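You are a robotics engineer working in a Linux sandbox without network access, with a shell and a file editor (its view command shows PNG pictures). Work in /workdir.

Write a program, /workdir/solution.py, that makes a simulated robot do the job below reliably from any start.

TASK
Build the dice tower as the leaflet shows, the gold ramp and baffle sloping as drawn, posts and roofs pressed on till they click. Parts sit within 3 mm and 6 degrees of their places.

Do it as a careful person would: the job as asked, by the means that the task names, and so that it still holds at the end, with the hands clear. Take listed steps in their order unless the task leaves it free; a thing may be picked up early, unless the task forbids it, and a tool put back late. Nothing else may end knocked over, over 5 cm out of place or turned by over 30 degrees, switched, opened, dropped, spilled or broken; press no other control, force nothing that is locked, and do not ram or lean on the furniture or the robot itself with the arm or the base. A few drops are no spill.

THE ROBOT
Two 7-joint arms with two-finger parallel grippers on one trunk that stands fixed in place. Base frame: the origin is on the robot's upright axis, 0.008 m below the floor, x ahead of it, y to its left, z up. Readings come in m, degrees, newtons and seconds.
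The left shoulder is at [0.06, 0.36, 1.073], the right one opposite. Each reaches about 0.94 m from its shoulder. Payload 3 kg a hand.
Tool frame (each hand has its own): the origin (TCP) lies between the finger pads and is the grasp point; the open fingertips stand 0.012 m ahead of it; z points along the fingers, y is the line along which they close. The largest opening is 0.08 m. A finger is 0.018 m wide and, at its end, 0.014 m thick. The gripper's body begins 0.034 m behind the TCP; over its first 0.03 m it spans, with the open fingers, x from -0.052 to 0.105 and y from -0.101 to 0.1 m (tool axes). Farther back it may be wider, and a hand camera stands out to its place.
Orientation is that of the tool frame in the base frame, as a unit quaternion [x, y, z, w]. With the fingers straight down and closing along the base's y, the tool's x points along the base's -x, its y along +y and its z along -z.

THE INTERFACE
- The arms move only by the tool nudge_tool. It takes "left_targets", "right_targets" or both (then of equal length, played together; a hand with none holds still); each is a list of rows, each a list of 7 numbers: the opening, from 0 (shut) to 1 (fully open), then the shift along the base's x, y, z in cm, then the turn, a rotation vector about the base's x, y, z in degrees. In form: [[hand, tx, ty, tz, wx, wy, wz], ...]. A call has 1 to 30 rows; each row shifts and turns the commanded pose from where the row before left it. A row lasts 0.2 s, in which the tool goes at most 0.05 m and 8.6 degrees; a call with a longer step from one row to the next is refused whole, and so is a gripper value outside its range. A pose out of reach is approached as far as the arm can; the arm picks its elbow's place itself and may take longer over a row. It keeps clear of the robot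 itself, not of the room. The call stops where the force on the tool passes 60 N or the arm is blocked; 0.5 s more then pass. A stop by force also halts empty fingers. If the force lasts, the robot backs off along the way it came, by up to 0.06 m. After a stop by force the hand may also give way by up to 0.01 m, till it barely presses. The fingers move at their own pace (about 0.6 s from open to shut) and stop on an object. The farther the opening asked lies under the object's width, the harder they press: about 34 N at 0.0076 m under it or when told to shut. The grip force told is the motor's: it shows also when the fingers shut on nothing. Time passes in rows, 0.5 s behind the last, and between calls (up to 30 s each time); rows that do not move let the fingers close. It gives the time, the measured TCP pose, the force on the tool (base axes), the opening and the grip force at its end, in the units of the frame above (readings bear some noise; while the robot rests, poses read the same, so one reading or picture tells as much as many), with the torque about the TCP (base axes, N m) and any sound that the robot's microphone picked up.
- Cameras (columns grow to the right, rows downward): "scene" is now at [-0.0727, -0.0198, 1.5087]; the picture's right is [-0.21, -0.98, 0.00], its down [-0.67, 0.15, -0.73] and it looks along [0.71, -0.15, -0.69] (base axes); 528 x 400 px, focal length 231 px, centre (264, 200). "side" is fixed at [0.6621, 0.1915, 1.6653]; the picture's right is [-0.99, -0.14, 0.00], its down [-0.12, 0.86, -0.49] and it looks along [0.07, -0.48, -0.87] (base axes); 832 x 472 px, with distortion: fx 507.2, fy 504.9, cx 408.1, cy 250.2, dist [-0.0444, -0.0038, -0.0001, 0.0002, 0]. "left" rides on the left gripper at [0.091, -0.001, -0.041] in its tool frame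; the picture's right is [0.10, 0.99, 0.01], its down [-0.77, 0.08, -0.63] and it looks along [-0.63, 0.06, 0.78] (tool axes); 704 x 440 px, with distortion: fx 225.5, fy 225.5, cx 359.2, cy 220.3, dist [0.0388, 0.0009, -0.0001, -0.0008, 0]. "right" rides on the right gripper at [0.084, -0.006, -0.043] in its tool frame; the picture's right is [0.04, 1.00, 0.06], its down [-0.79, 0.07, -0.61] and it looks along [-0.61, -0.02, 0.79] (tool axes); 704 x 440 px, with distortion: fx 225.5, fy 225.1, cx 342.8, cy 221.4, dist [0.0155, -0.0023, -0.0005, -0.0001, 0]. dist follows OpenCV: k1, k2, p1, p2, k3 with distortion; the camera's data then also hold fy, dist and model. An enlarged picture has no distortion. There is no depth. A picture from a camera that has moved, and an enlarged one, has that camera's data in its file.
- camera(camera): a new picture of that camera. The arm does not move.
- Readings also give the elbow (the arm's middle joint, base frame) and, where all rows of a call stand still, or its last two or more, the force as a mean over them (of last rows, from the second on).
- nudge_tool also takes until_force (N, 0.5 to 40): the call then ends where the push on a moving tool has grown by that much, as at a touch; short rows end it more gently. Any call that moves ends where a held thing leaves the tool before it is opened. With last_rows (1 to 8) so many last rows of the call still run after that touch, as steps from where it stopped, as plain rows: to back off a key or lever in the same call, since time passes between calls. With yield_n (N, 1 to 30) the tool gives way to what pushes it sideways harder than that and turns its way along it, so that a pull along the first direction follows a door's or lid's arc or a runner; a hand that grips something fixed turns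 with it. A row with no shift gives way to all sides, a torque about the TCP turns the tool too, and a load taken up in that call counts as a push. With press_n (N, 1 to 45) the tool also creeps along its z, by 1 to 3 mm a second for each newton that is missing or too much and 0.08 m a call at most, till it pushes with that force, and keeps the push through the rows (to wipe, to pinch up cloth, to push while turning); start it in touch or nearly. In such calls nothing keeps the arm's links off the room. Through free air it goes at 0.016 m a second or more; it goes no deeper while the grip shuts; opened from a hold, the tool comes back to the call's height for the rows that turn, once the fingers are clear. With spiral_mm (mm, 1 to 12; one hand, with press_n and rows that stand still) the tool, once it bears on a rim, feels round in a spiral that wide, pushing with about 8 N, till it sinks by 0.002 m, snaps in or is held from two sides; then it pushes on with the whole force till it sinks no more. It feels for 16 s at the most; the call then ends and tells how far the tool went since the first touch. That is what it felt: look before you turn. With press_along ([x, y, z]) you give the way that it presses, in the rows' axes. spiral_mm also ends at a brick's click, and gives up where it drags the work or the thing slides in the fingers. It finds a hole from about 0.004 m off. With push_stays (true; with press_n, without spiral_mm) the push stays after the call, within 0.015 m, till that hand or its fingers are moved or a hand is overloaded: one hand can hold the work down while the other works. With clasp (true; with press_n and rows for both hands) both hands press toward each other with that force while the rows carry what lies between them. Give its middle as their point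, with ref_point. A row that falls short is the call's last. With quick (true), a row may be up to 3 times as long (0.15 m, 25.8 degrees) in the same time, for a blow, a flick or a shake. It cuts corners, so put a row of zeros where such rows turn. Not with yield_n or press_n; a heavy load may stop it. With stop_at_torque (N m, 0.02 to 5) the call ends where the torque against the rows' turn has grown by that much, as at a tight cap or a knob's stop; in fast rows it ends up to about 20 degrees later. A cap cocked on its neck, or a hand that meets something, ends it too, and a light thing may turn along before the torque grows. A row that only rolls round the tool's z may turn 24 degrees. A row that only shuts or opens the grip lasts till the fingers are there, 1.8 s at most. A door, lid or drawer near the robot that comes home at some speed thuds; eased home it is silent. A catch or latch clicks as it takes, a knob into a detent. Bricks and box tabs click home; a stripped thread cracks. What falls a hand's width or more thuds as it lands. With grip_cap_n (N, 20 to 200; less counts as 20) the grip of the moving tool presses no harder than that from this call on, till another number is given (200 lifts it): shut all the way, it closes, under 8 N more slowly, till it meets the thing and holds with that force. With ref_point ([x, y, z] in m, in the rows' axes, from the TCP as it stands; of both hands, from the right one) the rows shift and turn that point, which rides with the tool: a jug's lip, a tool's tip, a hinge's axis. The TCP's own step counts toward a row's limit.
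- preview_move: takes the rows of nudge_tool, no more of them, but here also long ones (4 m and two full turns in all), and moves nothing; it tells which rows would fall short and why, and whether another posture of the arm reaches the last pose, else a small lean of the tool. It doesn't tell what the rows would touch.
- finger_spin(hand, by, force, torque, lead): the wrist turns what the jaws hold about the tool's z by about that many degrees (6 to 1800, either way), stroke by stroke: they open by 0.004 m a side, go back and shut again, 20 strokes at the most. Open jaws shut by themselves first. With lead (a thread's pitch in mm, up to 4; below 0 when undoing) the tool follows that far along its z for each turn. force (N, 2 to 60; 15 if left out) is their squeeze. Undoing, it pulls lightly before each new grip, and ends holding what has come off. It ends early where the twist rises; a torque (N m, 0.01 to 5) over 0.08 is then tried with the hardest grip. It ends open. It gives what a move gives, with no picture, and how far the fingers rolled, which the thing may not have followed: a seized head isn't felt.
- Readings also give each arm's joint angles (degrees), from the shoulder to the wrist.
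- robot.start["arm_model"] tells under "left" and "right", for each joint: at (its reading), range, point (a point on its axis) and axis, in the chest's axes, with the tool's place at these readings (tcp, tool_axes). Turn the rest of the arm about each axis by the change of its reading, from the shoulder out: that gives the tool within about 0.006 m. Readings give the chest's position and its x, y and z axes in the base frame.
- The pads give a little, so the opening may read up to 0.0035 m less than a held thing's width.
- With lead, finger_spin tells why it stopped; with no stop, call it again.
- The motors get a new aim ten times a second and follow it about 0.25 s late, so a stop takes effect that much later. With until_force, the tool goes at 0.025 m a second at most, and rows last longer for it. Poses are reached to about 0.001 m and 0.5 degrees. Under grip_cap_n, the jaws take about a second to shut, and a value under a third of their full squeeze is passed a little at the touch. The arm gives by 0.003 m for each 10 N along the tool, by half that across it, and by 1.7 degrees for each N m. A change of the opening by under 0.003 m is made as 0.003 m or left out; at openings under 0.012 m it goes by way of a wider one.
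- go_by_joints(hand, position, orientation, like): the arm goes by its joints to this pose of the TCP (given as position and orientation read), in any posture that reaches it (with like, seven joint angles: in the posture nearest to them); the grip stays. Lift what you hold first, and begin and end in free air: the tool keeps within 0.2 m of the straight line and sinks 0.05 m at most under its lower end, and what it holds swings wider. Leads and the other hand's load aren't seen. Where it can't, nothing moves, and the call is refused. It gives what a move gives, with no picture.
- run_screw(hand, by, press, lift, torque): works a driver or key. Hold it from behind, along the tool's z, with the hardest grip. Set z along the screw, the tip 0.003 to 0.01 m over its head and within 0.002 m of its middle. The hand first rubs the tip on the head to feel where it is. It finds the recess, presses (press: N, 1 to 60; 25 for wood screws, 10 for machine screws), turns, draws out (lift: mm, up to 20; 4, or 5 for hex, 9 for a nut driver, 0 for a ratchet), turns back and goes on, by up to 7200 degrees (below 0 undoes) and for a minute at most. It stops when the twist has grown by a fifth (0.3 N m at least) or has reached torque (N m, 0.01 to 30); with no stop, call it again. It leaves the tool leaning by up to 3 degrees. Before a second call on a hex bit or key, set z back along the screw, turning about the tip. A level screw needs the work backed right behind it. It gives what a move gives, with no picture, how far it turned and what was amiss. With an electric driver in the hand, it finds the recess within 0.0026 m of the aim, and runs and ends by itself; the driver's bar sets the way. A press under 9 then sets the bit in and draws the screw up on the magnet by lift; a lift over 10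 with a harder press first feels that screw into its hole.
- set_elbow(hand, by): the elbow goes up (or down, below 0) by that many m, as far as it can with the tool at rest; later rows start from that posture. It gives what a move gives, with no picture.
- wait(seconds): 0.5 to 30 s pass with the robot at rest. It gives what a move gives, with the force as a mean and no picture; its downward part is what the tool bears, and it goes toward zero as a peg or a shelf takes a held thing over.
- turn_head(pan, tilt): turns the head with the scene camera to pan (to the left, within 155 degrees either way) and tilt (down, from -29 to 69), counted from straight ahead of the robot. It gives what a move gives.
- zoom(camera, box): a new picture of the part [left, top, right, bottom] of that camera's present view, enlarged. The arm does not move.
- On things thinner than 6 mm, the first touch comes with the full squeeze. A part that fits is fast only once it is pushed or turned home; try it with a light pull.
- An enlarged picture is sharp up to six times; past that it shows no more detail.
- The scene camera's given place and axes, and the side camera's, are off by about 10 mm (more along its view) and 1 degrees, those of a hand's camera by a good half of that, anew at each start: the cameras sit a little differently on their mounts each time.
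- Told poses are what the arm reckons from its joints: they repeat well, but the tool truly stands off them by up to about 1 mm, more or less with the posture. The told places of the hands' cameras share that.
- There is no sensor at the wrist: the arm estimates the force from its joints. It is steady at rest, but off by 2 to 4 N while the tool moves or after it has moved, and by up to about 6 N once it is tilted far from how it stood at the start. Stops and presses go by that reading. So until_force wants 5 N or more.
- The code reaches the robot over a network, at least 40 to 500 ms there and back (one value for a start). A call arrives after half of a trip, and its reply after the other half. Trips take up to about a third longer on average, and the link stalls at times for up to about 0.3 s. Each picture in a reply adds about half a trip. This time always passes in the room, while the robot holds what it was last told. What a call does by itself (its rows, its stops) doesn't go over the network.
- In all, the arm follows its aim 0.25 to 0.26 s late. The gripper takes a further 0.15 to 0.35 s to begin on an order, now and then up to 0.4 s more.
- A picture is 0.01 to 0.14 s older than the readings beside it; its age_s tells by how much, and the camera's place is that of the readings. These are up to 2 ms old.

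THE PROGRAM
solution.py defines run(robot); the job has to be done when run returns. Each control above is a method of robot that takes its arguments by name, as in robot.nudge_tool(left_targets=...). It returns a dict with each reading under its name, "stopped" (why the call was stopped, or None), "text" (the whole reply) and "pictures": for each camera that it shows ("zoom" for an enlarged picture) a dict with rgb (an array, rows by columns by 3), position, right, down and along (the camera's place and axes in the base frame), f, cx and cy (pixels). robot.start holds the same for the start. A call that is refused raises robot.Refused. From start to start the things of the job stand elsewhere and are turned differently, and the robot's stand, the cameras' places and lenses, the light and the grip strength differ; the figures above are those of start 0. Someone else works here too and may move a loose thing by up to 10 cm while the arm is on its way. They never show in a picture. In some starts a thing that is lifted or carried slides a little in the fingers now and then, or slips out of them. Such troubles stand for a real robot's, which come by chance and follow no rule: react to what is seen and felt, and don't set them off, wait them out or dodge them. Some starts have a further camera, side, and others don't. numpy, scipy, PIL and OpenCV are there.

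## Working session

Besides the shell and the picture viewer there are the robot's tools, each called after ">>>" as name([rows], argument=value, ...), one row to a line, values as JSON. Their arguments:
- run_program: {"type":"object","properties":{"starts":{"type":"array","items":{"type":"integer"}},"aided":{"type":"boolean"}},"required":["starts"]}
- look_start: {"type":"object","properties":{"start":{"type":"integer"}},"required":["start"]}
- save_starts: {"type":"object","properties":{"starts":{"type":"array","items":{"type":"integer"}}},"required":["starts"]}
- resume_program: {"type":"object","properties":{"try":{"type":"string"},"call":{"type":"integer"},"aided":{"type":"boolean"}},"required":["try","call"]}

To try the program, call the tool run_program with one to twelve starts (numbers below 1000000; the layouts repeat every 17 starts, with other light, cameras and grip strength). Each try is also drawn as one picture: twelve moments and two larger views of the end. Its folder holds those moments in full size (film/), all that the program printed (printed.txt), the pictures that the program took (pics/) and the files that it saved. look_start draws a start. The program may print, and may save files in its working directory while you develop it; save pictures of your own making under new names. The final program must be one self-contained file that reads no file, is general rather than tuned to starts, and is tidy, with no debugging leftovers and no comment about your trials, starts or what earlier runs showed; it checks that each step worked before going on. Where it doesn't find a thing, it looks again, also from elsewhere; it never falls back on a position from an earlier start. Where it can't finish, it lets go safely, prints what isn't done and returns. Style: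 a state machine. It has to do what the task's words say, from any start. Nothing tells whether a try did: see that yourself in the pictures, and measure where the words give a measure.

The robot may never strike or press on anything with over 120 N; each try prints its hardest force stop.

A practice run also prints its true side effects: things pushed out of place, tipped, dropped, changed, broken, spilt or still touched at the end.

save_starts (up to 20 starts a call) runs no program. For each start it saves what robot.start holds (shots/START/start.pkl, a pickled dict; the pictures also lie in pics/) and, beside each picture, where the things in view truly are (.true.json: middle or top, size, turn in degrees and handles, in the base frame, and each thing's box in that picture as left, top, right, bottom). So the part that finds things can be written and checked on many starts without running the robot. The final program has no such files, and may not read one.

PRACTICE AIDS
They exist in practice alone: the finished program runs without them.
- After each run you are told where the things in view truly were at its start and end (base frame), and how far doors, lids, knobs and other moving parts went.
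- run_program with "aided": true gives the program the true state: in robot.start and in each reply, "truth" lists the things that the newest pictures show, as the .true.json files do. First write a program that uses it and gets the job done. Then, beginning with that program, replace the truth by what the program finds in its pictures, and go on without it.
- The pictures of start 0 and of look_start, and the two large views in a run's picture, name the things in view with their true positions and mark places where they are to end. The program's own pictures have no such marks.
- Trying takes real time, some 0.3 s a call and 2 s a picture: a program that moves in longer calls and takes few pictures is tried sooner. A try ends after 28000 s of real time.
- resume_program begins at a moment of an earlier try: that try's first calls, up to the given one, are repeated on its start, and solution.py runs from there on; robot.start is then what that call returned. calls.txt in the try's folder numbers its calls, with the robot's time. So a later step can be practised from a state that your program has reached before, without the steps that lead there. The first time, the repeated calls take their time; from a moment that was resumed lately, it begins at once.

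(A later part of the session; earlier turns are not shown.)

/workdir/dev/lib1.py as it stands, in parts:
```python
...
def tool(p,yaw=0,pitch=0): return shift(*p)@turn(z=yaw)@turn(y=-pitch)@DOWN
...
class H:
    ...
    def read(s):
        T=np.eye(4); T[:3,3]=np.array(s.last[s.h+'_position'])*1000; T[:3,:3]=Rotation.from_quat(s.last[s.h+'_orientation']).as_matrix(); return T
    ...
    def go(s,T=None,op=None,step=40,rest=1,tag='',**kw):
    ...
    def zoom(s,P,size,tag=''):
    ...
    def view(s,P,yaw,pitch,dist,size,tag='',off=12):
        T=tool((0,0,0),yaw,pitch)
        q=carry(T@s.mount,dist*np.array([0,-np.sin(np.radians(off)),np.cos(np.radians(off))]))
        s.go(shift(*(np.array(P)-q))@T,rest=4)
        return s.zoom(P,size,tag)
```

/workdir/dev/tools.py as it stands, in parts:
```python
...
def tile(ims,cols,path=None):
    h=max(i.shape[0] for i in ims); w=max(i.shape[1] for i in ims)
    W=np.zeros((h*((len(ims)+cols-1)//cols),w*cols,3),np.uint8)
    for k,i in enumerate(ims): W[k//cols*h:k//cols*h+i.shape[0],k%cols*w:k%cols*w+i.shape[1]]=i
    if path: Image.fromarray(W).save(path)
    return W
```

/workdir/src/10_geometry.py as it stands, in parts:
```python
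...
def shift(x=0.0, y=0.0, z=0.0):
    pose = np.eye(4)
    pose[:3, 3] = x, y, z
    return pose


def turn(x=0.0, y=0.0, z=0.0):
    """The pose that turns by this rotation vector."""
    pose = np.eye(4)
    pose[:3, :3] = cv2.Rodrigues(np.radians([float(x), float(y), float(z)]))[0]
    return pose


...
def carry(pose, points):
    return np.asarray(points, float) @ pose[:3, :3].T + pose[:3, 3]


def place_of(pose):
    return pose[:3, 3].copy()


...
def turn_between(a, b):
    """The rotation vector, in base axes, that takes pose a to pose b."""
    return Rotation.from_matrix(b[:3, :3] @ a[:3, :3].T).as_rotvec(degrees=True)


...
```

```bash
cd /workdir && cat src/10_geometry.py src/30_vision.py dev/tools.py
```

```text
import itertools

import cv2
import numpy as np
from scipy.spatial import ConvexHull
from scipy.spatial.transform import Rotation

# Lengths are in millimetres and angles in degrees. A pose is a 4 x 4 matrix.


# ---------------------------------------------------------------- geometry

def shift(x=0.0, y=0.0, z=0.0):
    pose = np.eye(4)
    pose[:3, 3] = x, y, z
    return pose


def turn(x=0.0, y=0.0, z=0.0):
    """The pose that turns by this rotation vector."""
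    pose = np.eye(4)
    pose[:3, :3] = cv2.Rodrigues(np.radians([float(x), float(y), float(z)]))[0]
    return pose


def inverse(pose):
    return np.linalg.inv(pose)


def carry(pose, points):
    return np.asarray(points, float) @ pose[:3, :3].T + pose[:3, 3]


def place_of(pose):
    return pose[:3, 3].copy()


def yaw_of(pose):
    return float(np.degrees(np.arctan2(pose[1, 0], pose[0, 0])))


def tilt_of(pose):
    return float(np.degrees(np.arccos(np.clip(pose[2, 2], -1, 1))))


def turn_between(a, b):
    """The rotation vector, in base axes, that takes pose a to pose b."""
    return Rotation.from_matrix(b[:3, :3] @ a[:3, :3].T).as_rotvec(degrees=True)


def length(vectors):
    return np.linalg.norm(vectors, axis=-1)


def unit(vectors):
    return vectors / np.maximum(length(vectors), 1e-12)[..., None]


def wrap(angle, period=360.0):
    return (angle + period / 2) % period - period / 2


def box(x0, x1, y0, y1, z0, z1):
    return np.array(list(itertools.product((x0, x1), (y0, y1), (z0, z1))), float)


def ring(radius, z, x=0.0, y=0.0, sides=24):
    angles = np.arange(sides) * 2 * np.pi / sides
    return np.c_[x + radius * np.cos(angles), y + radius * np.sin(angles), np.full(sides, z)]


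def four_ways(solids):
    return [carry(turn(z=90 * k), solid) for k in range(4) for solid in solids]


def outline(corners, closed=True):
    corners = np.asarray(corners, float)
    return list(zip(corners, np.roll(corners, -1, axis=0)))[:None if closed else -1]


class Shape:
    """A union of convex solids, with points along the edges that a camera can see."""

    def __init__(self, solids, marks=(), scale=1.0, spacing=1.5):
        self.solids = [np.asarray(solid, float) * scale for solid in solids]
        self.corners = np.vstack(self.solids)
        self.middle = (self.corners.min(0) + self.corners.max(0)) / 2
        self.radius = length(self.corners - self.middle).max()
        hulls = [ConvexHull(solid) for solid in self.solids]
        self.planes = [np.unique(hull.equations.round(6), axis=0) for hull in hulls]
        rows = []
        for hull in hulls:
            for face, neighbours in enumerate(hull.neighbors):
                for corner, other in enumerate(neighbours):
                    one, two = hull.equations[face, :3], hull.equations[other, :3]
                    if other > face and one @ two < 0.9999:
                        a, b = hull.points[np.delete(hull.simplices[face], corner)]
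                        rows += self._along(a, b, one, two, spacing)
        rows = np.array(rows)
        filled = self._filled_around(rows[:, 0], rows[:, 1], rows[:, 2])
        smooth = (rows[:, 2] * rows[:, 3]).sum(1) > 0.94
        real = np.where(smooth, filled < 0.56, (abs(filled - 0.5) > 0.04) & (filled < 0.9))
        rows, smooth, filled = rows[real], smooth[real], filled[real]
        drawn = [row for a, b in marks
                 for row in self._along(a * scale, b * scale, np.zeros(3), np.zeros(3), spacing)]
        rows = np.concatenate([rows, np.reshape(drawn, (-1, 4, 3))])
        self.points, self.tangents, self.face_a, self.face_b = rows.transpose(1, 0, 2)
        self.smooth = np.r_[smooth, np.zeros(len(drawn), bool)]
        self.hollow = np.r_[filled > 0.56, np.zeros(len(drawn), bool)]
        self.drawn = np.arange(len(rows)) >= len(smooth)

    @staticmethod
    def _along(a, b, face_a, face_b, spacing):
        count = max(1, int(round(length(b - a) / spacing)))
        return [(a + (b - a) * (k + 0.5) / count, unit(b - a), face_a, face_b) for k in range(count)]

    def _filled_around(self, points, tangents, normals):
        """The share of a small circle round each edge point that lies in the shape."""
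        angles = (np.arange(36) + 0.5)[:, None, None] * np.pi / 18
        circle = points + 0.1 * (np.cos(angles) * normals + np.sin(angles) * np.cross(tangents, normals))
        return (self.distance(circle.reshape(-1, 3)) < 0).reshape(36, -1).mean(0)

    def distance(self, points):
        """How far each point is outside the shape at least; below zero inside."""
        return np.min([(points @ planes[:, :3].T + planes[:, 3]).max(1) for planes in self.planes], axis=0)

    def hides(self, points, eye, grow):
        """Which points the shape, grown by so much, hides from the eye."""
        hidden = np.zeros(len(points), bool)
        rays = unit(points - eye)
        reach = length(points - eye)
        near = np.flatnonzero(length(np.cross(rays, self.middle - eye)) < self.radius + 2 * abs(grow))
        for planes in self.planes if len(near) else ():
            rate = rays[near] @ planes[:, :3].T
            rate[abs(rate) < 1e-9] = 1e-9
            meet = (grow - planes[:, 3] - planes[:, :3] @ eye) / rate
            enter = np.where(rate < 0, meet, 0).max(1)
            leave = np.where(rate > 0, meet, np.inf).min(1)
            hidden[near] |= (enter < leave) & (enter < reach[near] - 0.2)
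        return hidden


# ------------------------------------------------------------------ vision

SLANTS = 12


class View:
    """An enlarged picture with the pose of the camera that took it."""

    def __init__(self, picture, pose):
        self.pose = pose
        self.focal = float(picture['f'])
        self.centre = np.array([picture['cx'], picture['cy']]) - 0.5
        self.image = cv2.GaussianBlur(np.asarray(picture['rgb'], np.float32), (0, 0), 0.9)
        self.size = np.array(self.image.shape[1::-1])
        dx = cv2.Sobel(self.image, cv2.CV_32F, 1, 0) / 8
        dy = cv2.Sobel(self.image, cv2.CV_32F, 0, 1) / 8
        steepness = np.sqrt((dx * dx + dy * dy).sum(2))
        unclipped = self.image.max(2) < 250
        self.faintest = max(1.5, 3.0 * float(np.median(steepness[unclipped]))) if unclipped.any() else 1.5
        self.gaps = self._gaps_to_edges(dx, dy)

    def _gaps_to_edges(self, dx, dy):
        """For each slant, the distance in quarter pixels to the nearest edge of about that slant."""
        edges = cv2.Canny((dx * 64).astype(np.int16), (dy * 64).astype(np.int16),
                          50 * self.faintest, 100 * self.faintest, L2gradient=True) > 0
        across = 0.5 * np.arctan2(2 * (dx * dy).sum(2), (dx * dx - dy * dy).sum(2)) * SLANTS / np.pi
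        gaps = []
        for slant in range(SLANTS):
            alike = edges & (abs(wrap(across - slant, SLANTS)) < 1)
            gap = cv2.distanceTransform((~alike).astype(np.uint8), cv2.DIST_L2, 3)
            gaps.append((np.minimum(gap, 63) * 4).astype(np.uint8))
        return np.array(gaps)

    @property
    def eye(self):
        return place_of(self.pose)

    def flatten(self, points):
        """Pixels of points that are given in the camera's frame."""
        return self.centre + self.focal * points[..., :2] / np.maximum(points[..., 2:], 1.0)

    def project(self, points):
        return self.flatten(carry(inverse(self.pose), points))

    def shows(self, pixels, margin=3):
        return ((pixels >= margin) & (pixels <= self.size - 1 - margin)).all(-1)

    def on_level(self, pixels, z):
        """Where the rays through these pixels meet the level z."""
        flat = (np.asarray(pixels, float) - self.centre) / self.focal
        rays = np.concatenate([flat, np.ones_like(flat[..., :1])], -1) @ self.pose[:3, :3].T
        return self.eye + rays * (z - self.eye[2]) / np.minimum(rays[..., 2:], -1e-3)

    def sample(self, pixels, image=None):
        grid = np.asarray(pixels, np.float32).reshape(len(pixels), -1, 2)
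        image = self.image if image is None else image
        values = cv2.remap(image, grid, None, cv2.INTER_LINEAR, borderMode=cv2.BORDER_REPLICATE)
        return values.reshape(np.shape(pixels)[:-1] + image.shape[2:])

    def edges_near(self, pixels, normals, reach):
        """The offset along each normal to the likeliest edge, and whether there is one."""
        steps = np.arange(-np.ceil(reach) - 2, np.ceil(reach) + 2.5)
        line = pixels[:, None] + steps[:, None] * normals[:, None]
        aside = normals[:, None, ::-1] * [-1.5, 1.5]
        profile = (self.sample(line - aside) + self.sample(line) + self.sample(line + aside)) / 3
        slope = length(profile[:, 2:] - profile[:, :-2]) / 2
        before, peak, after = slope[:, :-2], slope[:, 1:-1], slope[:, 2:]
        offsets = steps[2:-2] + 0.5 * (before - after) / np.minimum(before - 2 * peak + after, -1e-6)
        likely = (peak >= before) & (peak > after) & (peak > self.faintest) & (abs(offsets) <= reach)
        merit = np.where(likely, peak / (peak + 4 * self.faintest) * np.exp(-(offsets / reach) ** 2), 0)
        rows, best = np.arange(len(pixels)), merit.argmax(1)
        found = merit[rows, best] > 0
        return np.where(found, offsets[rows, best], 0), found


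def visible_edges(shape, pose, view, others=()):
    """The indices of the edge points that the view shows, with other (shape, pose) pairs about."""
    eye = carry(inverse(pose), view.eye)
    sight = unit(eye - shape.points)
    a, b = (sight * shape.face_a).sum(1), (sight * shape.face_b).sum(1)
    facing = np.where(shape.smooth, a * b < 0, np.maximum(a, b) > 0.05) | shape.drawn
    chosen = np.flatnonzero(facing & view.shows(view.project(carry(pose, shape.points))))
    chosen = chosen[~shape.hides(shape.points[chosen], eye, -0.1)]
    for other, other_pose in others:
        back = inverse(other_pose)
        chosen = chosen[~other.hides(carry(back @ pose, shape.points[chosen]), carry(back, view.eye), 0.4)]
    return chosen


def pixels_and_normals(view, to_camera, points, tangents):
    """Where edge points appear, and the edges' normals there; to_camera may be a stack of poses."""
    axes = np.swapaxes(to_camera[..., :3, :3], -1, -2)
    seen = points @ axes + to_camera[..., None, :3, 3]
    pixels = view.flatten(seen)
    along = unit(view.flatten(seen + 0.2 * tangents @ axes) - pixels)
    return pixels, along[..., ::-1] * [-1, 1]


def adjust(sightings, spread, reaches):
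    """Least squares on edges. A sighting is (view, points, tangents, to_camera(values)).

    The values start at zero and are held to it by their spread. Returns them,
    and for each sighting which of its points lie on an edge in the end.
    """
    spread = np.asarray(spread, float)
    free = np.flatnonzero(spread > 0)
    values = np.zeros(len(spread))
    for reach in reaches:
        slopes, errors, weights, matched = [], [], [], []
        for view, points, tangents, to_camera in sightings:
            now = to_camera(values)
            pixels, normals = pixels_and_normals(view, now, points, tangents)
            per_mm = view.focal / max(carry(now, points)[:, 2].mean(), 20.0)
            span = max(2.0, reach * per_mm)
            offsets, found = view.edges_near(pixels, normals, span)
            moved = [view.flatten(carry(to_camera(values + 0.01 * np.eye(len(values))[k]), points)) for k in free]
            slopes.append(np.array([((m - pixels) * normals).sum(1) * 100 for m in moved]).T / span)
            errors.append(offsets / span)
            weights.append(found)
            matched.append(found & (abs(offsets) < max(1.2, 0.3 * per_mm)))
        slopes, errors, found = np.vstack(slopes), np.concatenate(errors), np.concatenate(weights)
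        step = np.zeros(len(free))
        for width in (0.8, 0.5, 0.35, 0.3):
            weight = 4.0 * found / (1 + ((errors - slopes @ step) / width) ** 2) ** 2
            step = np.linalg.solve((slopes.T * weight) @ slopes + np.diag(spread[free] ** -2.0),
                                   (slopes.T * weight) @ errors - values[free] / spread[free] ** 2)
        values[free] += step
    return values, matched
import json,glob,sys,os,pickle
import numpy as np, cv2
from PIL import Image
def load_src(upto=99):
    g={}
    for f in sorted(glob.glob('/workdir/src/*.py')):
        if int(os.path.basename(f)[:2])<=upto: exec(compile(open(f).read(),f,'exec'),g)
    return g
def load_pic(path):
    path=path.replace('.png','')
    c=json.load(open(path+'.json'))
    c={k:(np.array(v) if isinstance(v,list) else v) for k,v in c.items()}
    c['rgb']=np.array(Image.open(path+'.png').convert('RGB'))
    return c
def told(c):
    T=np.eye(4); R=np.c_[c['right'],c['down'],c['along']]; u,_,v=np.linalg.svd(R); T[:3,:3]=u@v; T[:3,3]=c['position']*1000
    return T
def proj(c,T,P):
    q=(np.asarray(P,float)-T[:3,3])@T[:3,:3]
    return np.stack([c['cx']-.5+c['f']*q[...,0]/q[...,2],c['cy']-.5+c.get('fy',c['f'])*q[...,1]/q[...,2]],-1)
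def rect(c,T,F,x0,x1,y0,y1,k=5,grid=10):
    xs=np.arange(x0,x1,1/k); ys=np.arange(y1,y0,-1/k)
    X,Y=np.meshgrid(xs,ys); P=np.stack([X,Y,0*X],-1)@F[:3,:3].T+F[:3,3]
    uv=proj(c,T,P).astype(np.float32)
    im=cv2.remap(c['rgb'],uv[...,0],uv[...,1],cv2.INTER_CUBIC)
    if grid:
        o=im.copy()
        for x in np.arange(np.ceil(x0/grid)*grid,x1,grid):
            u=int(round((x-x0)*k)); cv2.line(o,(u,0),(u,im.shape[0]),(255,0,0),1); cv2.putText(im,'%g'%x,(u+1,10),0,.35,(200,0,0));cv2.putText(o,'%g'%x,(u+1,10),0,.35,(200,0,0))
        for y in np.arange(np.ceil(y0/grid)*grid,y1,grid):
            v=int(round((y1-y)*k)); cv2.line(o,(0,v),(im.shape[1],v),(255,0,0),1); cv2.putText(im,'%g'%y,(0,v-1),0,.35,(200,0,0));cv2.putText(o,'%g'%y,(0,v-1),0,.35,(200,0,0))
        im=cv2.addWeighted(im,.7,o,.3,0)
    return im
def tile(ims,cols,path=None):
    h=max(i.shape[0] for i in ims); w=max(i.shape[1] for i in ims)
    W=np.zeros((h*((len(ims)+cols-1)//cols),w*cols,3),np.uint8)
    for k,i in enumerate(ims): W[k//cols*h:k//cols*h+i.shape[0],k%cols*w:k%cols*w+i.shape[1]]=i
    if path: Image.fromarray(W).save(path)
    return W
```

```bash
cd /workdir && cat > dev/exp10.py <<'EOF'
def path(h,poses,rest=0):
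    rows=[]
    for T,n in poses:
        d=place_of(T)-place_of(h.cmd); w=turn_between(h.cmd,T); rows+=[[min(1,h.op/80),*(d/10/n),*(w/n)]]*n; h.cmd=T
    rows+=[[min(1,h.op/80),0,0,0,0,0,0]]*rest
    h.last=h.r.nudge_tool(**{h.h+'_targets':[[float(v) for v in r] for r in rows]})
def err(h,T): return np.r_[place_of(h.read())-place_of(T),turn_between(T,h.read())]
def run(robot):
    np.set_printoptions(suppress=True,precision=1,linewidth=200,sign=' ',floatmode='fixed')
    L=H(robot,'left');R=H(robot,'right'); H.say=lambda *a:0
    try: body(robot,L,R)
    finally: pickle.dump(R.log+L.log,open('log.pkl','wb'))
    print('\n'*2000)
def body(robot,L,R):
    c=np.array([t for t in robot.start['truth'] if 'court' in t['name']][0]['centre'])*1000
    b=np.array([t for t in robot.start['truth'] if 'baffle' in t['name']][0]['centre'])*1000
    L.go(tool([700,200,1000]))
    R.go(tool([700,-400,1000]))
    for h in(L,R):
        for op in (80,40,10):
            h.go(op=op,rest=4); h.zoom(carry(h.read(),(0,0,-5)),85 if op>50 else 55,'fingers')
        h.go(op=80)
    for yaw,pitch in [(190,0),(100,15),(0,20),(-80,10),(0,-8)]:
        if yaw==190: R.go(tool([700,-400,1000],90))
        R.view(c,yaw,pitch,290,190,'court')
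    for P,yaw,pitch in [((720,-300,950),0,0),((700,-50,950),100,0),((820,-250,950),185,-20)]:
        T=tool(P,yaw,pitch)
        for name in ['down','down+side','down+side+rot','stairs']:
            R.go(shift(-20,15,50)@T); corr=np.zeros(6); print(P,name)
            for it in range(5):
                G=shift(z=12-3*it)@T if name=='stairs' else T
                C=shift(*(place_of(G)+corr[:3]))@turn(*corr[3:])@shift(*-place_of(G))@G
                if name=='stairs': path(R,[(C,2)])
                else:
                    B={'down':shift(z=8)@C,'down+side':shift(0,3,8)@C,'down+side+rot':shift(0,3,8)@C@turn(1,1,1)}[name]
                    path(R,[(B,2),(C,3)])
                e=err(R,G); corr-=e; print('   ',e)
            for j in (1,2,3):
                path(R,[(shift(z=-2)@R.cmd,3)]); print('  on',err(R,shift(z=-2*j)@T))
    R.go(tool([550,-450,1050],90))
    for yaw,pitch in [(0,-10),(-90,10),(0,15),(80,0)]:
        L.view(b,yaw,pitch,230,130,'baffle')
EOF
cat src/10_geometry.py src/30_vision.py dev/lib1.py dev/exp10.py > solution.py
```

```text
(no output)
```

>>> run_program(starts=[0,26,16], aided=true)

```text
start 0: the program ran to its end; ended at 259 s after 144 calls; force stops 0; side effects: none; picture: runs/010_start0/film.png
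truly, at the start (base frame, m): tower courtyard middle [0.769, -0.309, 0.762], turned -90.0 degrees; dice ramp middle [0.793, -0.009, 0.763], turned -112.0 degrees; gate wall middle [0.699, -0.572, 0.776], turned 76.0 degrees; window wall middle [0.616, -0.551, 0.776], turned -104.0 degrees; plain wall middle [0.658, -0.561, 0.776], turned -104.0 degrees; window wall middle [0.729, -0.095, 0.776], turned -104.0 degrees; plain wall middle [0.741, -0.582, 0.776], turned -104.0 degrees; window wall middle [0.771, -0.105, 0.776], turned 76.0 degrees; plain wall middle [0.854, -0.126, 0.776], turned -104.0 degrees; window wall middle [0.813, -0.115, 0.776], turned -104.0 degrees; dice baffle middle [0.705, 0.052, 0.762], turned -115.0 degrees; battlement crown middle [0.697, -0.77, 0.757], turned -121.0 degrees; grooved post middle [0.705, -0.192, 0.814], turned -104.0 degrees; grooved post middle [0.747, -0.202, 0.814], turned -104.0 degrees; grooved post middle [0.789, -0.212, 0.814], turned -104.0 degrees; grooved post middle [0.83, -0.223, 0.814], turned -104.0 degrees
truly, at the end (base frame, m): tower courtyard middle [0.769, -0.309, 0.762], turned -90.0 degrees; dice ramp middle [0.793, -0.009, 0.763], turned -112.0 degrees; gate wall middle [0.699, -0.572, 0.776], turned 76.0 degrees; window wall middle [0.616, -0.551, 0.776], turned -104.0 degrees; plain wall middle [0.658, -0.561, 0.776], turned -104.0 degrees; window wall middle [0.729, -0.095, 0.776], turned -104.0 degrees; plain wall middle [0.741, -0.582, 0.776], turned -104.0 degrees; window wall middle [0.771, -0.105, 0.776], turned 76.0 degrees; plain wall middle [0.854, -0.126, 0.776], turned -104.0 degrees; window wall middle [0.813, -0.115, 0.776], turned -104.0 degrees; dice baffle middle [0.705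, 0.052, 0.762], turned -115.0 degrees; battlement crown middle [0.697, -0.77, 0.757], turned -121.0 degrees; grooved post middle [0.705, -0.192, 0.814], turned -104.0 degrees; grooved post middle [0.747, -0.202, 0.814], turned -104.0 degrees; grooved post middle [0.789, -0.212, 0.814], turned -104.0 degrees; grooved post middle [0.83, -0.223, 0.814], turned -104.0 degrees

    [ 0.2  0.1 -0.4 -0.3 -0.1 -0.0]
    [ 0.1  0.6 -0.2  0.1 -0.2 -0.1]
  on [-0.2  0.2  0.5  0.2 -0.2 -0.1]
  on [-0.2  0.0  0.3  0.2 -0.2 -0.1]
  on [ 0.1  0.0 -0.6  0.2 -0.2 -0.1]
(820, -250, 950) stairs
    [ 0.0  1.2 -1.7  0.2 -0.2  0.0]
    [-0.4 -0.3 -0.7 -0.4 -0.2 -0.1]
    [ 0.2  0.4 -0.1  0.3  0.3  0.1]
    [ 0.0 -1.0 -0.2  0.1 -0.2  0.0]
    [ 0.2  0.9  0.5  0.1 -0.2 -0.1]
  on [ 0.4  0.7  0.3  0.1 -0.2 -0.1]
  on [ 0.5  0.8  0.5  0.1 -0.2 -0.1]
  on [ 0.5  0.6  0.2  0.1 -0.2 -0.1]

start 26: the program ran to its end; ended at 228 s after 144 calls; force stops 0; side effects: none; picture: runs/010_start26/film.png
truly, at the start (base frame, m): tower courtyard middle [0.789, -0.15, 0.751], turned -62.0 degrees; dice ramp middle [0.833, 0.278, 0.752], turned -81.0 degrees; gate wall middle [0.756, -0.371, 0.765], turned -89.0 degrees; window wall middle [0.712, -0.371, 0.765], turned -89.0 degrees; plain wall middle [0.752, 0.099, 0.765], turned -89.0 degrees; window wall middle [0.708, 0.099, 0.765], turned -89.0 degrees; plain wall middle [0.796, 0.1, 0.765], turned -89.0 degrees; window wall middle [0.8, -0.37, 0.765], turned -89.0 degrees; plain wall middle [0.84, 0.1, 0.765], turned -89.0 degrees; window wall middle [0.844, -0.37, 0.765], turned -89.0 degrees; dice baffle middle [0.686, 0.217, 0.751], turned -116.0 degrees; battlement crown middle [0.813, -0.528, 0.745], turned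 -39.0 degrees; grooved post middle [0.709, -0.001, 0.804], turned -89.0 degrees; grooved post middle [0.753, -0.001, 0.804], turned -89.0 degrees; grooved post middle [0.797, 0.0, 0.804], turned -89.0 degrees; grooved post middle [0.841, 0.0, 0.804], turned -89.0 degrees
truly, at the end (base frame, m): tower courtyard middle [0.789, -0.15, 0.751], turned -62.0 degrees; dice ramp middle [0.833, 0.278, 0.752], turned -81.0 degrees; gate wall middle [0.756, -0.371, 0.765], turned -89.0 degrees; window wall middle [0.712, -0.371, 0.765], turned -89.0 degrees; plain wall middle [0.752, 0.099, 0.765], turned -89.0 degrees; window wall middle [0.708, 0.099, 0.765], turned -89.0 degrees; plain wall middle [0.796, 0.1, 0.765], turned -89.0 degrees; window wall middle [0.8, -0.37, 0.765], turned -89.0 degrees; plain wall middle [0.84, 0.1, 0.765], turned -89.0 degrees; window wall middle [0.844, -0.37, 0.765], turned -89.0 degrees; dice baffle middle [0.686, 0.217, 0.751], turned -116.0 degrees; battlement crown middle [0.813, -0.528, 0.745], turned -39.0 degrees; grooved post middle [0.709, -0.001, 0.804], turned -89.0 degrees; grooved post middle [0.753, -0.001, 0.804], turned -89.0 degrees; grooved post middle [0.797, 0.0, 0.804], turned -89.0 degrees; grooved post middle [0.841, 0.0, 0.804], turned -89.0 degrees

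    [-0.2  0.2 -0.1 -0.2 -0.3  0.1]
    [ 0.1  0.6 -0.5  0.0  0.1  0.0]
  on [-0.3  0.3 -0.6 -0.1  0.1 -0.0]
  on [ 0.0  0.3 -0.6 -0.1  0.1 -0.0]
  on [ 0.0  0.1 -0.7 -0.1  0.1 -0.0]
(820, -250, 950) stairs
    [-0.4  0.5 -1.3  0.0 -0.1  0.1]
    [ 0.4 -0.4  0.2 -0.1 -0.1  0.1]
    [-1.0  0.1 -0.7 -0.1 -0.1  0.1]
    [ 0.3 -0.3 -0.2 -0.1 -0.1  0.1]
    [ 0.1  0.7  0.3  0.5 -0.0 -0.4]
  on [ 0.3  0.2  0.1  0.5 -0.1 -0.4]
  on [ 0.4  0.3  0.1  0.5 -0.1 -0.4]
  on [ 0.2  0.5  0.1  0.5 -0.1 -0.4]

start 16: the program ran to its end; ended at 215 s after 144 calls; force stops 0; side effects: none; picture: runs/010_start16/film.png
truly, at the start (base frame, m): tower courtyard middle [0.716, -0.285, 0.76], turned -101.0 degrees; dice ramp middle [0.899, 0.089, 0.761], turned -83.0 degrees; gate wall middle [0.722, -0.055, 0.773], turned -100.0 degrees; window wall middle [0.637, -0.518, 0.773], turned -100.0 degrees; plain wall middle [0.762, -0.062, 0.773], turned -100.0 degrees; window wall middle [0.718, -0.532, 0.773], turned -100.0 degrees; plain wall middle [0.678, -0.525, 0.773], turned 80.0 degrees; window wall middle [0.802, -0.07, 0.773], turned 80.0 degrees; plain wall middle [0.758, -0.539, 0.773], turned 80.0 degrees; window wall middle [0.842, -0.077, 0.773], turned 80.0 degrees; dice baffle middle [0.722, 0.049, 0.76], turned -132.0 degrees; battlement crown middle [0.74, -0.69, 0.755], turned -78.0 degrees; grooved post middle [0.704, -0.154, 0.81], turned -100.0 degrees; grooved post middle [0.744, -0.161, 0.81], turned -100.0 degrees; grooved post middle [0.784, -0.168, 0.81], turned -100.0 degrees; grooved post middle [0.824, -0.175, 0.81], turned -100.0 degrees
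truly, at the end (base frame, m): tower courtyard middle [0.716, -0.285, 0.76], turned -101.0 degrees; dice ramp middle [0.899, 0.089, 0.761], turned -83.0 degrees; gate wall middle [0.722, -0.055, 0.773], turned -100.0 degrees; window wall middle [0.637, -0.518, 0.773], turned -100.0 degrees; plain wall middle [0.762, -0.062, 0.773], turned -100.0 degrees; window wall middle [0.718, -0.532, 0.773], turned -100.0 degrees; plain wall middle [0.678, -0.525, 0.773], turned 80.0 degrees; window wall middle [0.802, -0.07, 0.773], turned 80.0 degrees; plain wall middle [0.758, -0.539, 0.773], turned 80.0 degrees; window wall middle [0.842, -0.077, 0.773], turned 80.0 degrees; dice baffle middle [0.722, 0.049, 0.76], turned -132.0 degrees; battlement crown middle [0.74, -0.69, 0.755], turned -78.0 degrees; grooved post middle [0.704, -0.154, 0.81], turned -100.0 degrees; grooved post middle [0.744, -0.161, 0.81], turned -100.0 degrees; grooved post middle [0.784, -0.168, 0.81], turned -100.0 degrees; grooved post middle [0.824, -0.175, 0.81], turned -100.0 degrees

    [-0.6 -0.5 -0.2  0.3 -0.0  0.1]
    [ 0.5  0.1  0.7 -0.3  0.0  0.2]
  on [ 0.5  0.1  0.1 -0.3  0.0  0.2]
  on [ 0.4  0.2 -0.1 -0.3  0.0  0.2]
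  on [ 0.5 -0.3 -0.2 -0.3  0.0  0.2]
(820, -250, 950) stairs
    [ 0.7  0.4 -1.1 -0.2 -0.2 -0.3]
    [ 0.7  0.3 -0.4  0.1  0.2  0.1]
    [ 0.2 -0.6 -0.2  0.2  0.1  0.0]
    [-0.2  0.6  0.4  0.0 -0.3  0.1]
    [-0.2 -0.2 -0.3  0.2  0.2  0.0]
  on [ 0.1  0.3 -0.6  0.2  0.2  0.0]
  on [ 0.0  0.3 -0.8  0.2  0.2  0.0]
  on [ 0.0  0.0 -0.7  0.2  0.2  0.0]
```

```bash
cd /workdir && paste <(grep -v '^$' runs/010_start0/printed.txt) <(grep -v '^$' runs/010_start26/printed.txt) <(grep -v '^$' runs/010_start16/printed.txt) | column -t -s$'\t'
```

```text
bash: column: command not found
```

```bash
cd /workdir && paste <(grep -v '^$' runs/010_start0/printed.txt) <(grep -v '^$' runs/010_start26/printed.txt) | tr -s ' ' | cut -c1-110
```

```text
(720, -300, 950) down	(720, -300, 950) down
 [-0.3 0.2 -0.9 -0.1 -0.2 -0.2]	 [ 0.0 0.4 0.3 0.0 -0.1 -0.5]
 [-0.5 0.2 0.2 -0.0 0.2 0.3]	 [ 0.5 -0.5 0.0 0.0 -0.1 0.0]
 [-0.2 0.3 -0.3 -0.1 -0.2 -0.2]	 [ 0.1 -0.4 -0.1 0.1 0.6 0.0]
 [-0.1 -0.3 -0.4 0.0 0.3 -0.2]	 [ 0.3 0.0 -0.2 0.0 0.0 0.0]
 [ 0.2 0.3 0.1 -0.1 -0.2 0.3]	 [-0.3 0.2 -0.5 0.0 0.0 0.0]
 on [ 0.4 0.4 0.0 -0.1 -0.2 0.3]	 on [-0.3 0.2 -0.6 0.0 0.0 0.0]
 on [ 0.2 0.1 0.1 -0.1 -0.2 0.3]	 on [-0.2 0.2 -0.5 0.0 0.0 0.0]
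 on [ 0.1 0.0 0.0 -0.1 -0.2 0.3]	 on [-0.4 0.3 -0.6 0.0 0.0 0.0]
(720, -300, 950) down+side	(720, -300, 950) down+side
 [-0.8 -0.1 -1.7 0.1 0.0 -0.2]	 [ 0.2 -0.1 -0.6 0.1 0.0 0.0]
 [ 0.0 0.6 -0.8 0.1 0.0 0.3]	 [ 0.1 -0.5 -0.1 0.1 0.0 0.0]
 [-0.4 -0.2 0.2 -0.3 -0.2 -0.1]	 [ 0.3 0.7 -0.5 0.1 0.0 0.0]
 [ 0.0 0.1 0.4 -0.2 0.3 -0.2]	 [-0.2 -0.2 0.3 -0.5 0.0 -0.5]
 [ 0.3 -0.1 -0.9 0.2 -0.2 0.3]	 [-0.3 0.2 -0.8 0.1 0.0 0.0]
 on [ 0.2 0.0 -0.7 0.2 -0.3 0.3]	 on [-0.2 0.3 -0.6 0.0 0.0 0.0]
 on [ 0.2 0.0 -0.6 0.2 -0.3 0.3]	 on [-0.3 0.3 -0.6 0.0 0.0 0.0]
 on [ 0.2 -0.2 -0.6 0.2 -0.3 0.3]	 on [-0.4 0.4 -0.6 0.0 0.0 0.0]
(720, -300, 950) down+side+rot	(720, -300, 950) down+side+rot
 [-1.4 0.4 -2.8 -0.3 -0.1 -0.1]	 [ 0.8 -0.1 -1.4 0.1 0.2 -0.2]
 [ 0.1 -0.4 0.6 0.0 0.0 0.0]	 [-1.0 0.5 -0.3 -0.3 -0.2 -0.1]
 [ 0.8 0.2 -0.2 0.2 0.3 0.1]	 [ 0.6 -1.1 0.0 0.5 0.3 0.0]
 [-0.1 -0.1 -0.4 0.0 -0.2 -0.2]	 [ 0.1 0.2 -0.3 -0.5 -0.2 -0.1]
 [-0.1 0.6 -0.2 0.2 0.0 0.3]	 [ 0.0 0.1 0.2 0.3 0.0 0.3]
 on [-0.2 0.1 0.2 0.2 0.1 0.3]	 on [ 0.0 -0.1 -0.3 0.3 0.0 0.3]
 on [-0.1 -0.2 0.0 0.2 0.1 0.3]	 on [ 0.1 -0.2 -0.3 0.3 0.0 0.3]
 on [ 0.0 -0.1 -0.6 0.2 0.1 0.3]	 on [-0.1 0.1 -0.2 0.3 0.0 0.3]
(720, -300, 950) stairs	(720, -300, 950) stairs
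 [ 0.0 0.1 0.8 0.5 0.1 0.3]	 [ 0.8 -0.6 -3.1 -0.1 0.1 -0.3]
 [-0.3 0.0 -1.0 -0.2 0.2 -0.3]	 [-0.5 0.7 1.3 -0.2 0.0 -0.2]
 [-0.1 0.1 0.2 -0.3 -0.5 0.3]	 [-0.5 -0.2 -0.6 0.3 0.0 0.2]
 [ 0.3 -0.3 0.1 0.3 0.0 -0.3]	 [ 0.4 0.4 -0.4 -0.2 0.0 0.3]
 [ 0.4 -0.5 0.4 -0.2 0.1 0.3]	 [-0.4 -0.4 0.1 0.3 0.0 -0.2]
 on [ 0.6 -0.2 0.3 -0.2 0.1 0.3]	 on [-0.4 -0.5 0.2 0.3 0.0 -0.2]
 on [-0.7 0.0 0.5 -0.2 0.1 0.3]	 on [-0.4 -0.3 0.3 0.3 0.0 -0.2]
 on [-0.4 -0.3 -0.3 -0.2 0.1 0.3]	 on [-0.5 -0.4 0.2 0.3 0.0 -0.2]
(700, -50, 950) down	(700, -50, 950) down
 [ 0.2 0.4 -0.2 -0.4 0.3 -0.0]	 [ 0.0 -0.4 -2.6 0.2 0.0 -0.5]
 [-0.4 -0.5 -0.3 0.0 -0.3 -0.0]	 [-0.4 -0.2 -0.7 -0.0 -0.0 -0.0]
 [-0.1 0.2 -0.3 0.1 0.2 -0.0]	 [ 0.5 -0.2 0.2 -0.0 0.2 -0.0]
 [ 0.0 0.2 0.0 0.0 -0.2 0.1]	 [-0.1 0.9 -0.5 0.1 0.1 -0.0]
 [ 0.4 -0.5 -0.4 0.1 0.2 0.1]	 [ 0.0 -0.5 -0.1 -0.5 -0.4 0.3]
 on [ 0.4 -0.2 -0.4 0.1 0.2 0.1]	 on [-0.3 -0.4 0.1 -0.5 -0.4 0.3]
 on [ 0.1 -0.3 -0.6 0.1 0.2 0.1]	 on [-0.1 -0.4 0.0 -0.5 -0.4 0.3]
 on [ 0.4 -0.5 -0.5 0.1 0.2 0.1]	 on [ 0.0 -0.7 0.0 -0.5 -0.4 0.3]
(700, -50, 950) down+side	(700, -50, 950) down+side
 [ 0.3 0.0 -1.6 -0.3 0.2 -0.0]	 [ 0.3 -0.3 0.3 0.1 0.1 -0.2]
 [-0.2 0.0 0.0 0.3 0.2 -0.0]	 [ 0.0 0.1 -0.2 0.1 0.1 -0.2]
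 [-0.2 -0.1 -0.2 -0.3 -0.0 -0.0]	 [-0.1 0.1 -0.3 -0.2 -0.3 0.1]
 [ 0.0 0.5 0.3 0.1 -0.2 -0.0]	 [-0.4 0.0 0.1 -0.2 -0.3 0.1]
 [-0.2 -0.3 -0.3 0.2 -0.1 -0.0]	 [ 0.1 -0.2 -0.2 0.2 0.3 0.1]
 on [-0.1 -0.3 -0.7 0.1 -0.2 -0.0]	 on [ 0.2 -0.3 0.1 0.2 0.3 0.1]
 on [-0.2 0.0 -0.9 0.1 -0.2 -0.0]	 on [ 0.1 -0.1 -0.2 0.2 0.3 0.1]
 on [-0.3 0.0 -0.9 0.1 -0.2 -0.0]	 on [ 0.1 -0.3 -0.1 0.2 0.3 0.1]
(700, -50, 950) down+side+rot	(700, -50, 950) down+side+rot
 [ 0.0 -0.2 -2.6 -0.4 0.0 -0.0]	 [ 0.1 -0.6 -0.6 -0.4 0.0 -0.0]
 [-0.4 0.3 -0.3 0.1 0.1 0.1]	 [ 0.5 0.5 0.2 0.1 -0.2 -0.0]
 [ 0.2 0.3 0.5 0.1 0.1 0.1]	 [ 0.0 -0.4 -0.2 -0.1 -0.1 -0.0]
 [-0.1 0.3 0.3 -0.1 -0.2 -0.0]	 [-0.2 0.0 -0.3 0.4 -0.0 -0.3]
 [ 0.3 -0.2 -1.4 0.3 -0.1 -0.0]	 [ 0.2 0.0 -0.7 -0.4 0.3 0.2]
 on [ 0.3 0.1 -1.1 0.3 -0.1 -0.0]	 on [ 0.2 -0.1 -0.6 -0.4 0.3 0.2]
 on [ 0.2 0.1 -1.1 0.3 -0.1 -0.0]	 on [ 0.2 0.1 -0.5 -0.4 0.3 0.2]
 on [ 0.2 0.1 -1.3 0.3 -0.1 -0.0]	 on [ 0.2 -0.1 -0.4 -0.4 0.3 0.2]
(700, -50, 950) stairs	(700, -50, 950) stairs
 [ 0.1 0.2 -2.7 -0.1 0.1 -0.0]	 [ 0.5 -0.6 -0.7 -0.2 -0.0 -0.0]
 [-0.4 0.1 -0.6 -0.2 -0.0 -0.0]	 [-0.1 -0.6 -0.3 -0.2 -0.0 -0.2]
 [ 0.6 0.0 -0.3 -0.2 0.1 -0.0]	 [ 0.3 0.7 -1.1 0.3 0.0 -0.0]
 [-0.1 -0.1 0.7 0.3 0.0 0.4]	 [ 0.2 -0.2 1.2 -0.2 0.1 -0.2]
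 [-0.2 0.4 -0.8 -0.2 -0.0 -0.0]	 [-0.5 0.9 -0.7 0.2 -0.1 0.4]
 on [-0.1 0.2 -0.8 -0.2 -0.0 -0.0]	 on [-0.4 0.3 -1.0 0.3 0.0 0.3]
 on [-0.2 0.2 -0.7 -0.2 -0.0 -0.0]	 on [-0.5 0.5 -0.8 0.3 0.0 0.3]
 on [ 0.0 0.1 -0.9 -0.2 -0.0 -0.0]	 on [-0.4 0.3 -0.9 0.3 0.0 0.3]
(820, -250, 950) down	(820, -250, 950) down
 [-0.2 0.5 0.3 -0.2 -0.3 -0.0]	 [ 0.7 -0.7 -1.9 0.1 -0.2 -0.1]
 [-0.1 0.2 -0.1 -0.1 0.3 -0.0]	 [ 0.6 0.0 -0.3 0.1 -0.2 -0.1]
 [ 0.3 -0.1 -0.3 0.4 0.1 -0.0]	 [-0.4 -0.5 -0.2 0.1 0.2 -0.1]
 [-0.1 0.4 -0.5 -0.2 -0.2 0.1]	 [ 0.0 0.8 -0.2 0.1 0.2 -0.1]
 [ 0.0 -0.3 -0.1 -0.1 0.3 -0.0]	 [-0.2 -0.4 0.0 0.0 -0.3 0.4]
 on [-0.2 -0.6 0.0 -0.1 0.3 -0.0]	 on [-0.2 -0.5 -0.2 0.0 -0.3 0.4]
 on [-0.1 -0.8 -0.3 -0.1 0.3 -0.0]	 on [-0.2 -0.3 -0.3 0.0 -0.3 0.4]
 on [ 0.0 -0.6 -0.4 -0.1 0.3 -0.0]	 on [-0.5 -0.4 -0.3 0.0 -0.3 0.4]
(820, -250, 950) down+side	(820, -250, 950) down+side
 [ 0.1 0.6 -1.3 -0.1 0.1 -0.0]	 [-0.6 0.5 -0.5 -0.0 -0.2 -0.1]
 [ 0.0 -0.7 0.5 -0.1 0.1 -0.0]	 [ 0.7 -0.8 0.1 0.1 0.3 0.4]
 [-0.5 0.1 -0.4 -0.1 0.1 -0.0]	 [ 0.0 0.4 0.4 -0.0 -0.2 -0.2]
 [ 0.3 0.7 0.4 -0.1 0.1 -0.0]	 [ 0.0 -0.3 -0.2 0.1 -0.2 -0.2]
 [-0.3 -0.3 -0.7 0.4 -0.2 -0.0]	 [-0.2 -0.1 -0.6 0.1 0.3 0.4]
 on [-0.4 -0.2 -0.6 0.4 -0.2 -0.0]	 on [-0.4 0.0 -0.5 0.1 0.3 0.4]
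 on [-0.2 -0.3 -0.8 0.4 -0.2 -0.0]	 on [ 0.0 -0.1 -0.6 0.1 0.3 0.4]
 on [-0.4 -0.5 -0.7 0.4 -0.2 -0.0]	 on [-0.4 0.0 -0.4 0.1 0.3 0.4]
(820, -250, 950) down+side+rot	(820, -250, 950) down+side+rot
 [-0.4 0.4 -1.4 0.0 -0.1 0.0]	 [ 0.0 0.5 -1.0 -0.0 -0.1 -0.1]
 [ 0.0 0.4 -0.4 0.1 -0.2 0.0]	 [-0.2 -0.7 -0.1 0.3 0.1 0.3]
 [-0.3 0.0 -0.1 0.1 0.3 0.0]	 [ 0.3 -0.3 0.2 -0.1 0.1 -0.3]
 [ 0.2 0.1 -0.4 -0.3 -0.1 -0.0]	 [-0.2 0.2 -0.1 -0.2 -0.3 0.1]
 [ 0.1 0.6 -0.2 0.1 -0.2 -0.1]	 [ 0.1 0.6 -0.5 0.0 0.1 0.0]
 on [-0.2 0.2 0.5 0.2 -0.2 -0.1]	 on [-0.3 0.3 -0.6 -0.1 0.1 -0.0]
 on [-0.2 0.0 0.3 0.2 -0.2 -0.1]	 on [ 0.0 0.3 -0.6 -0.1 0.1 -0.0]
 on [ 0.1 0.0 -0.6 0.2 -0.2 -0.1]	 on [ 0.0 0.1 -0.7 -0.1 0.1 -0.0]
(820, -250, 950) stairs	(820, -250, 950) stairs
 [ 0.0 1.2 -1.7 0.2 -0.2 0.0]	 [-0.4 0.5 -1.3 0.0 -0.1 0.1]
 [-0.4 -0.3 -0.7 -0.4 -0.2 -0.1]	 [ 0.4 -0.4 0.2 -0.1 -0.1 0.1]
 [ 0.2 0.4 -0.1 0.3 0.3 0.1]	 [-1.0 0.1 -0.7 -0.1 -0.1 0.1]
 [ 0.0 -1.0 -0.2 0.1 -0.2 0.0]	 [ 0.3 -0.3 -0.2 -0.1 -0.1 0.1]
 [ 0.2 0.9 0.5 0.1 -0.2 -0.1]	 [ 0.1 0.7 0.3 0.5 -0.0 -0.4]
 on [ 0.4 0.7 0.3 0.1 -0.2 -0.1]	 on [ 0.3 0.2 0.1 0.5 -0.1 -0.4]
 on [ 0.5 0.8 0.5 0.1 -0.2 -0.1]	 on [ 0.4 0.3 0.1 0.5 -0.1 -0.4]
 on [ 0.5 0.6 0.2 0.1 -0.2 -0.1]	 on [ 0.2 0.5 0.1 0.5 -0.1 -0.4]
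```

```bash
cd /workdir && cat mont.py && ls runs/010_start0/pics | head -50 && python3 - <<'EOF'
import pickle,sys
sys.path.insert(0,'dev')
from tools import *
L=pickle.load(open('runs/010_start0/log.pkl','rb'))
print([(p['tag'],p['hand'],p['rgb'].shape,round(p['f'])) for p in L])
tile([cv2.resize(p['rgb'],(528,330),interpolation=cv2.INTER_AREA) for p in L],3,'v/a.png')
EOF
```

```text
import sys
from PIL import Image, ImageDraw
# usage: mont.py out cols scale files...
out=sys.argv[1]; cols=int(sys.argv[2]); sc=float(sys.argv[3]); fs=sys.argv[4:]
ims=[Image.open(f).convert('RGB') for f in fs]
ims=[i.resize((int(i.width*sc),int(i.height*sc)),Image.LANCZOS) for i in ims]
w=max(i.width for i in ims);h=max(i.height for i in ims)
W=Image.new('RGB',(w*cols,h*((len(ims)+cols-1)//cols)))
for k,i in enumerate(ims):
    d=ImageDraw.Draw(i); t='/'.join(fs[k].split('/')[-3:]).replace('/pics','')
    d.rectangle([0,0,6*len(t)+4,12],fill=(0,0,0)); d.text((2,0),t,fill=(255,255,0))
    W.paste(i,((k%cols)*w,(k//cols)*h))
W.save(out)
000_left.json
000_left.png
000_right.json
000_right.png
000_scene.json
000_scene.png
000_side.json
000_side.png
005_zoom.json
005_zoom.png
007_zoom.json
007_zoom.png
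010_zoom.json
010_zoom.png
014_zoom.json
014_zoom.png
016_zoom.json
016_zoom.png
019_zoom.json
019_zoom.png
025_zoom.json
025_zoom.png
027_zoom.json
027_zoom.png
030_zoom.json
030_zoom.png
033_zoom.json
033_zoom.png
035_zoom.json
035_zoom.png
170_zoom.json
170_zoom.png
172_zoom.json
172_zoom.png
174_zoom.json
174_zoom.png
177_zoom.json
177_zoom.png
[('fingers', 'right', (442, 704, 3), 429), ('fingers', 'right', (442, 704, 3), 660), ('fingers', 'right', (442, 704, 3), 660), ('court', 'right', (442, 704, 3), 658), ('court', 'right', (442, 704, 3), 659), ('court', 'right', (442, 704, 3), 660), ('court', 'right', (442, 704, 3), 658), ('court', 'right', (442, 704, 3), 658), ('fingers', 'left', (442, 704, 3), 450), ('fingers', 'left', (442, 704, 3), 688), ('fingers', 'left', (442, 704, 3), 688), ('baffle', 'left', (442, 704, 3), 768), ('baffle', 'left', (442, 704, 3), 766), ('baffle', 'left', (442, 704, 3), 767), ('baffle', 'left', (442, 704, 3), 764)]
```

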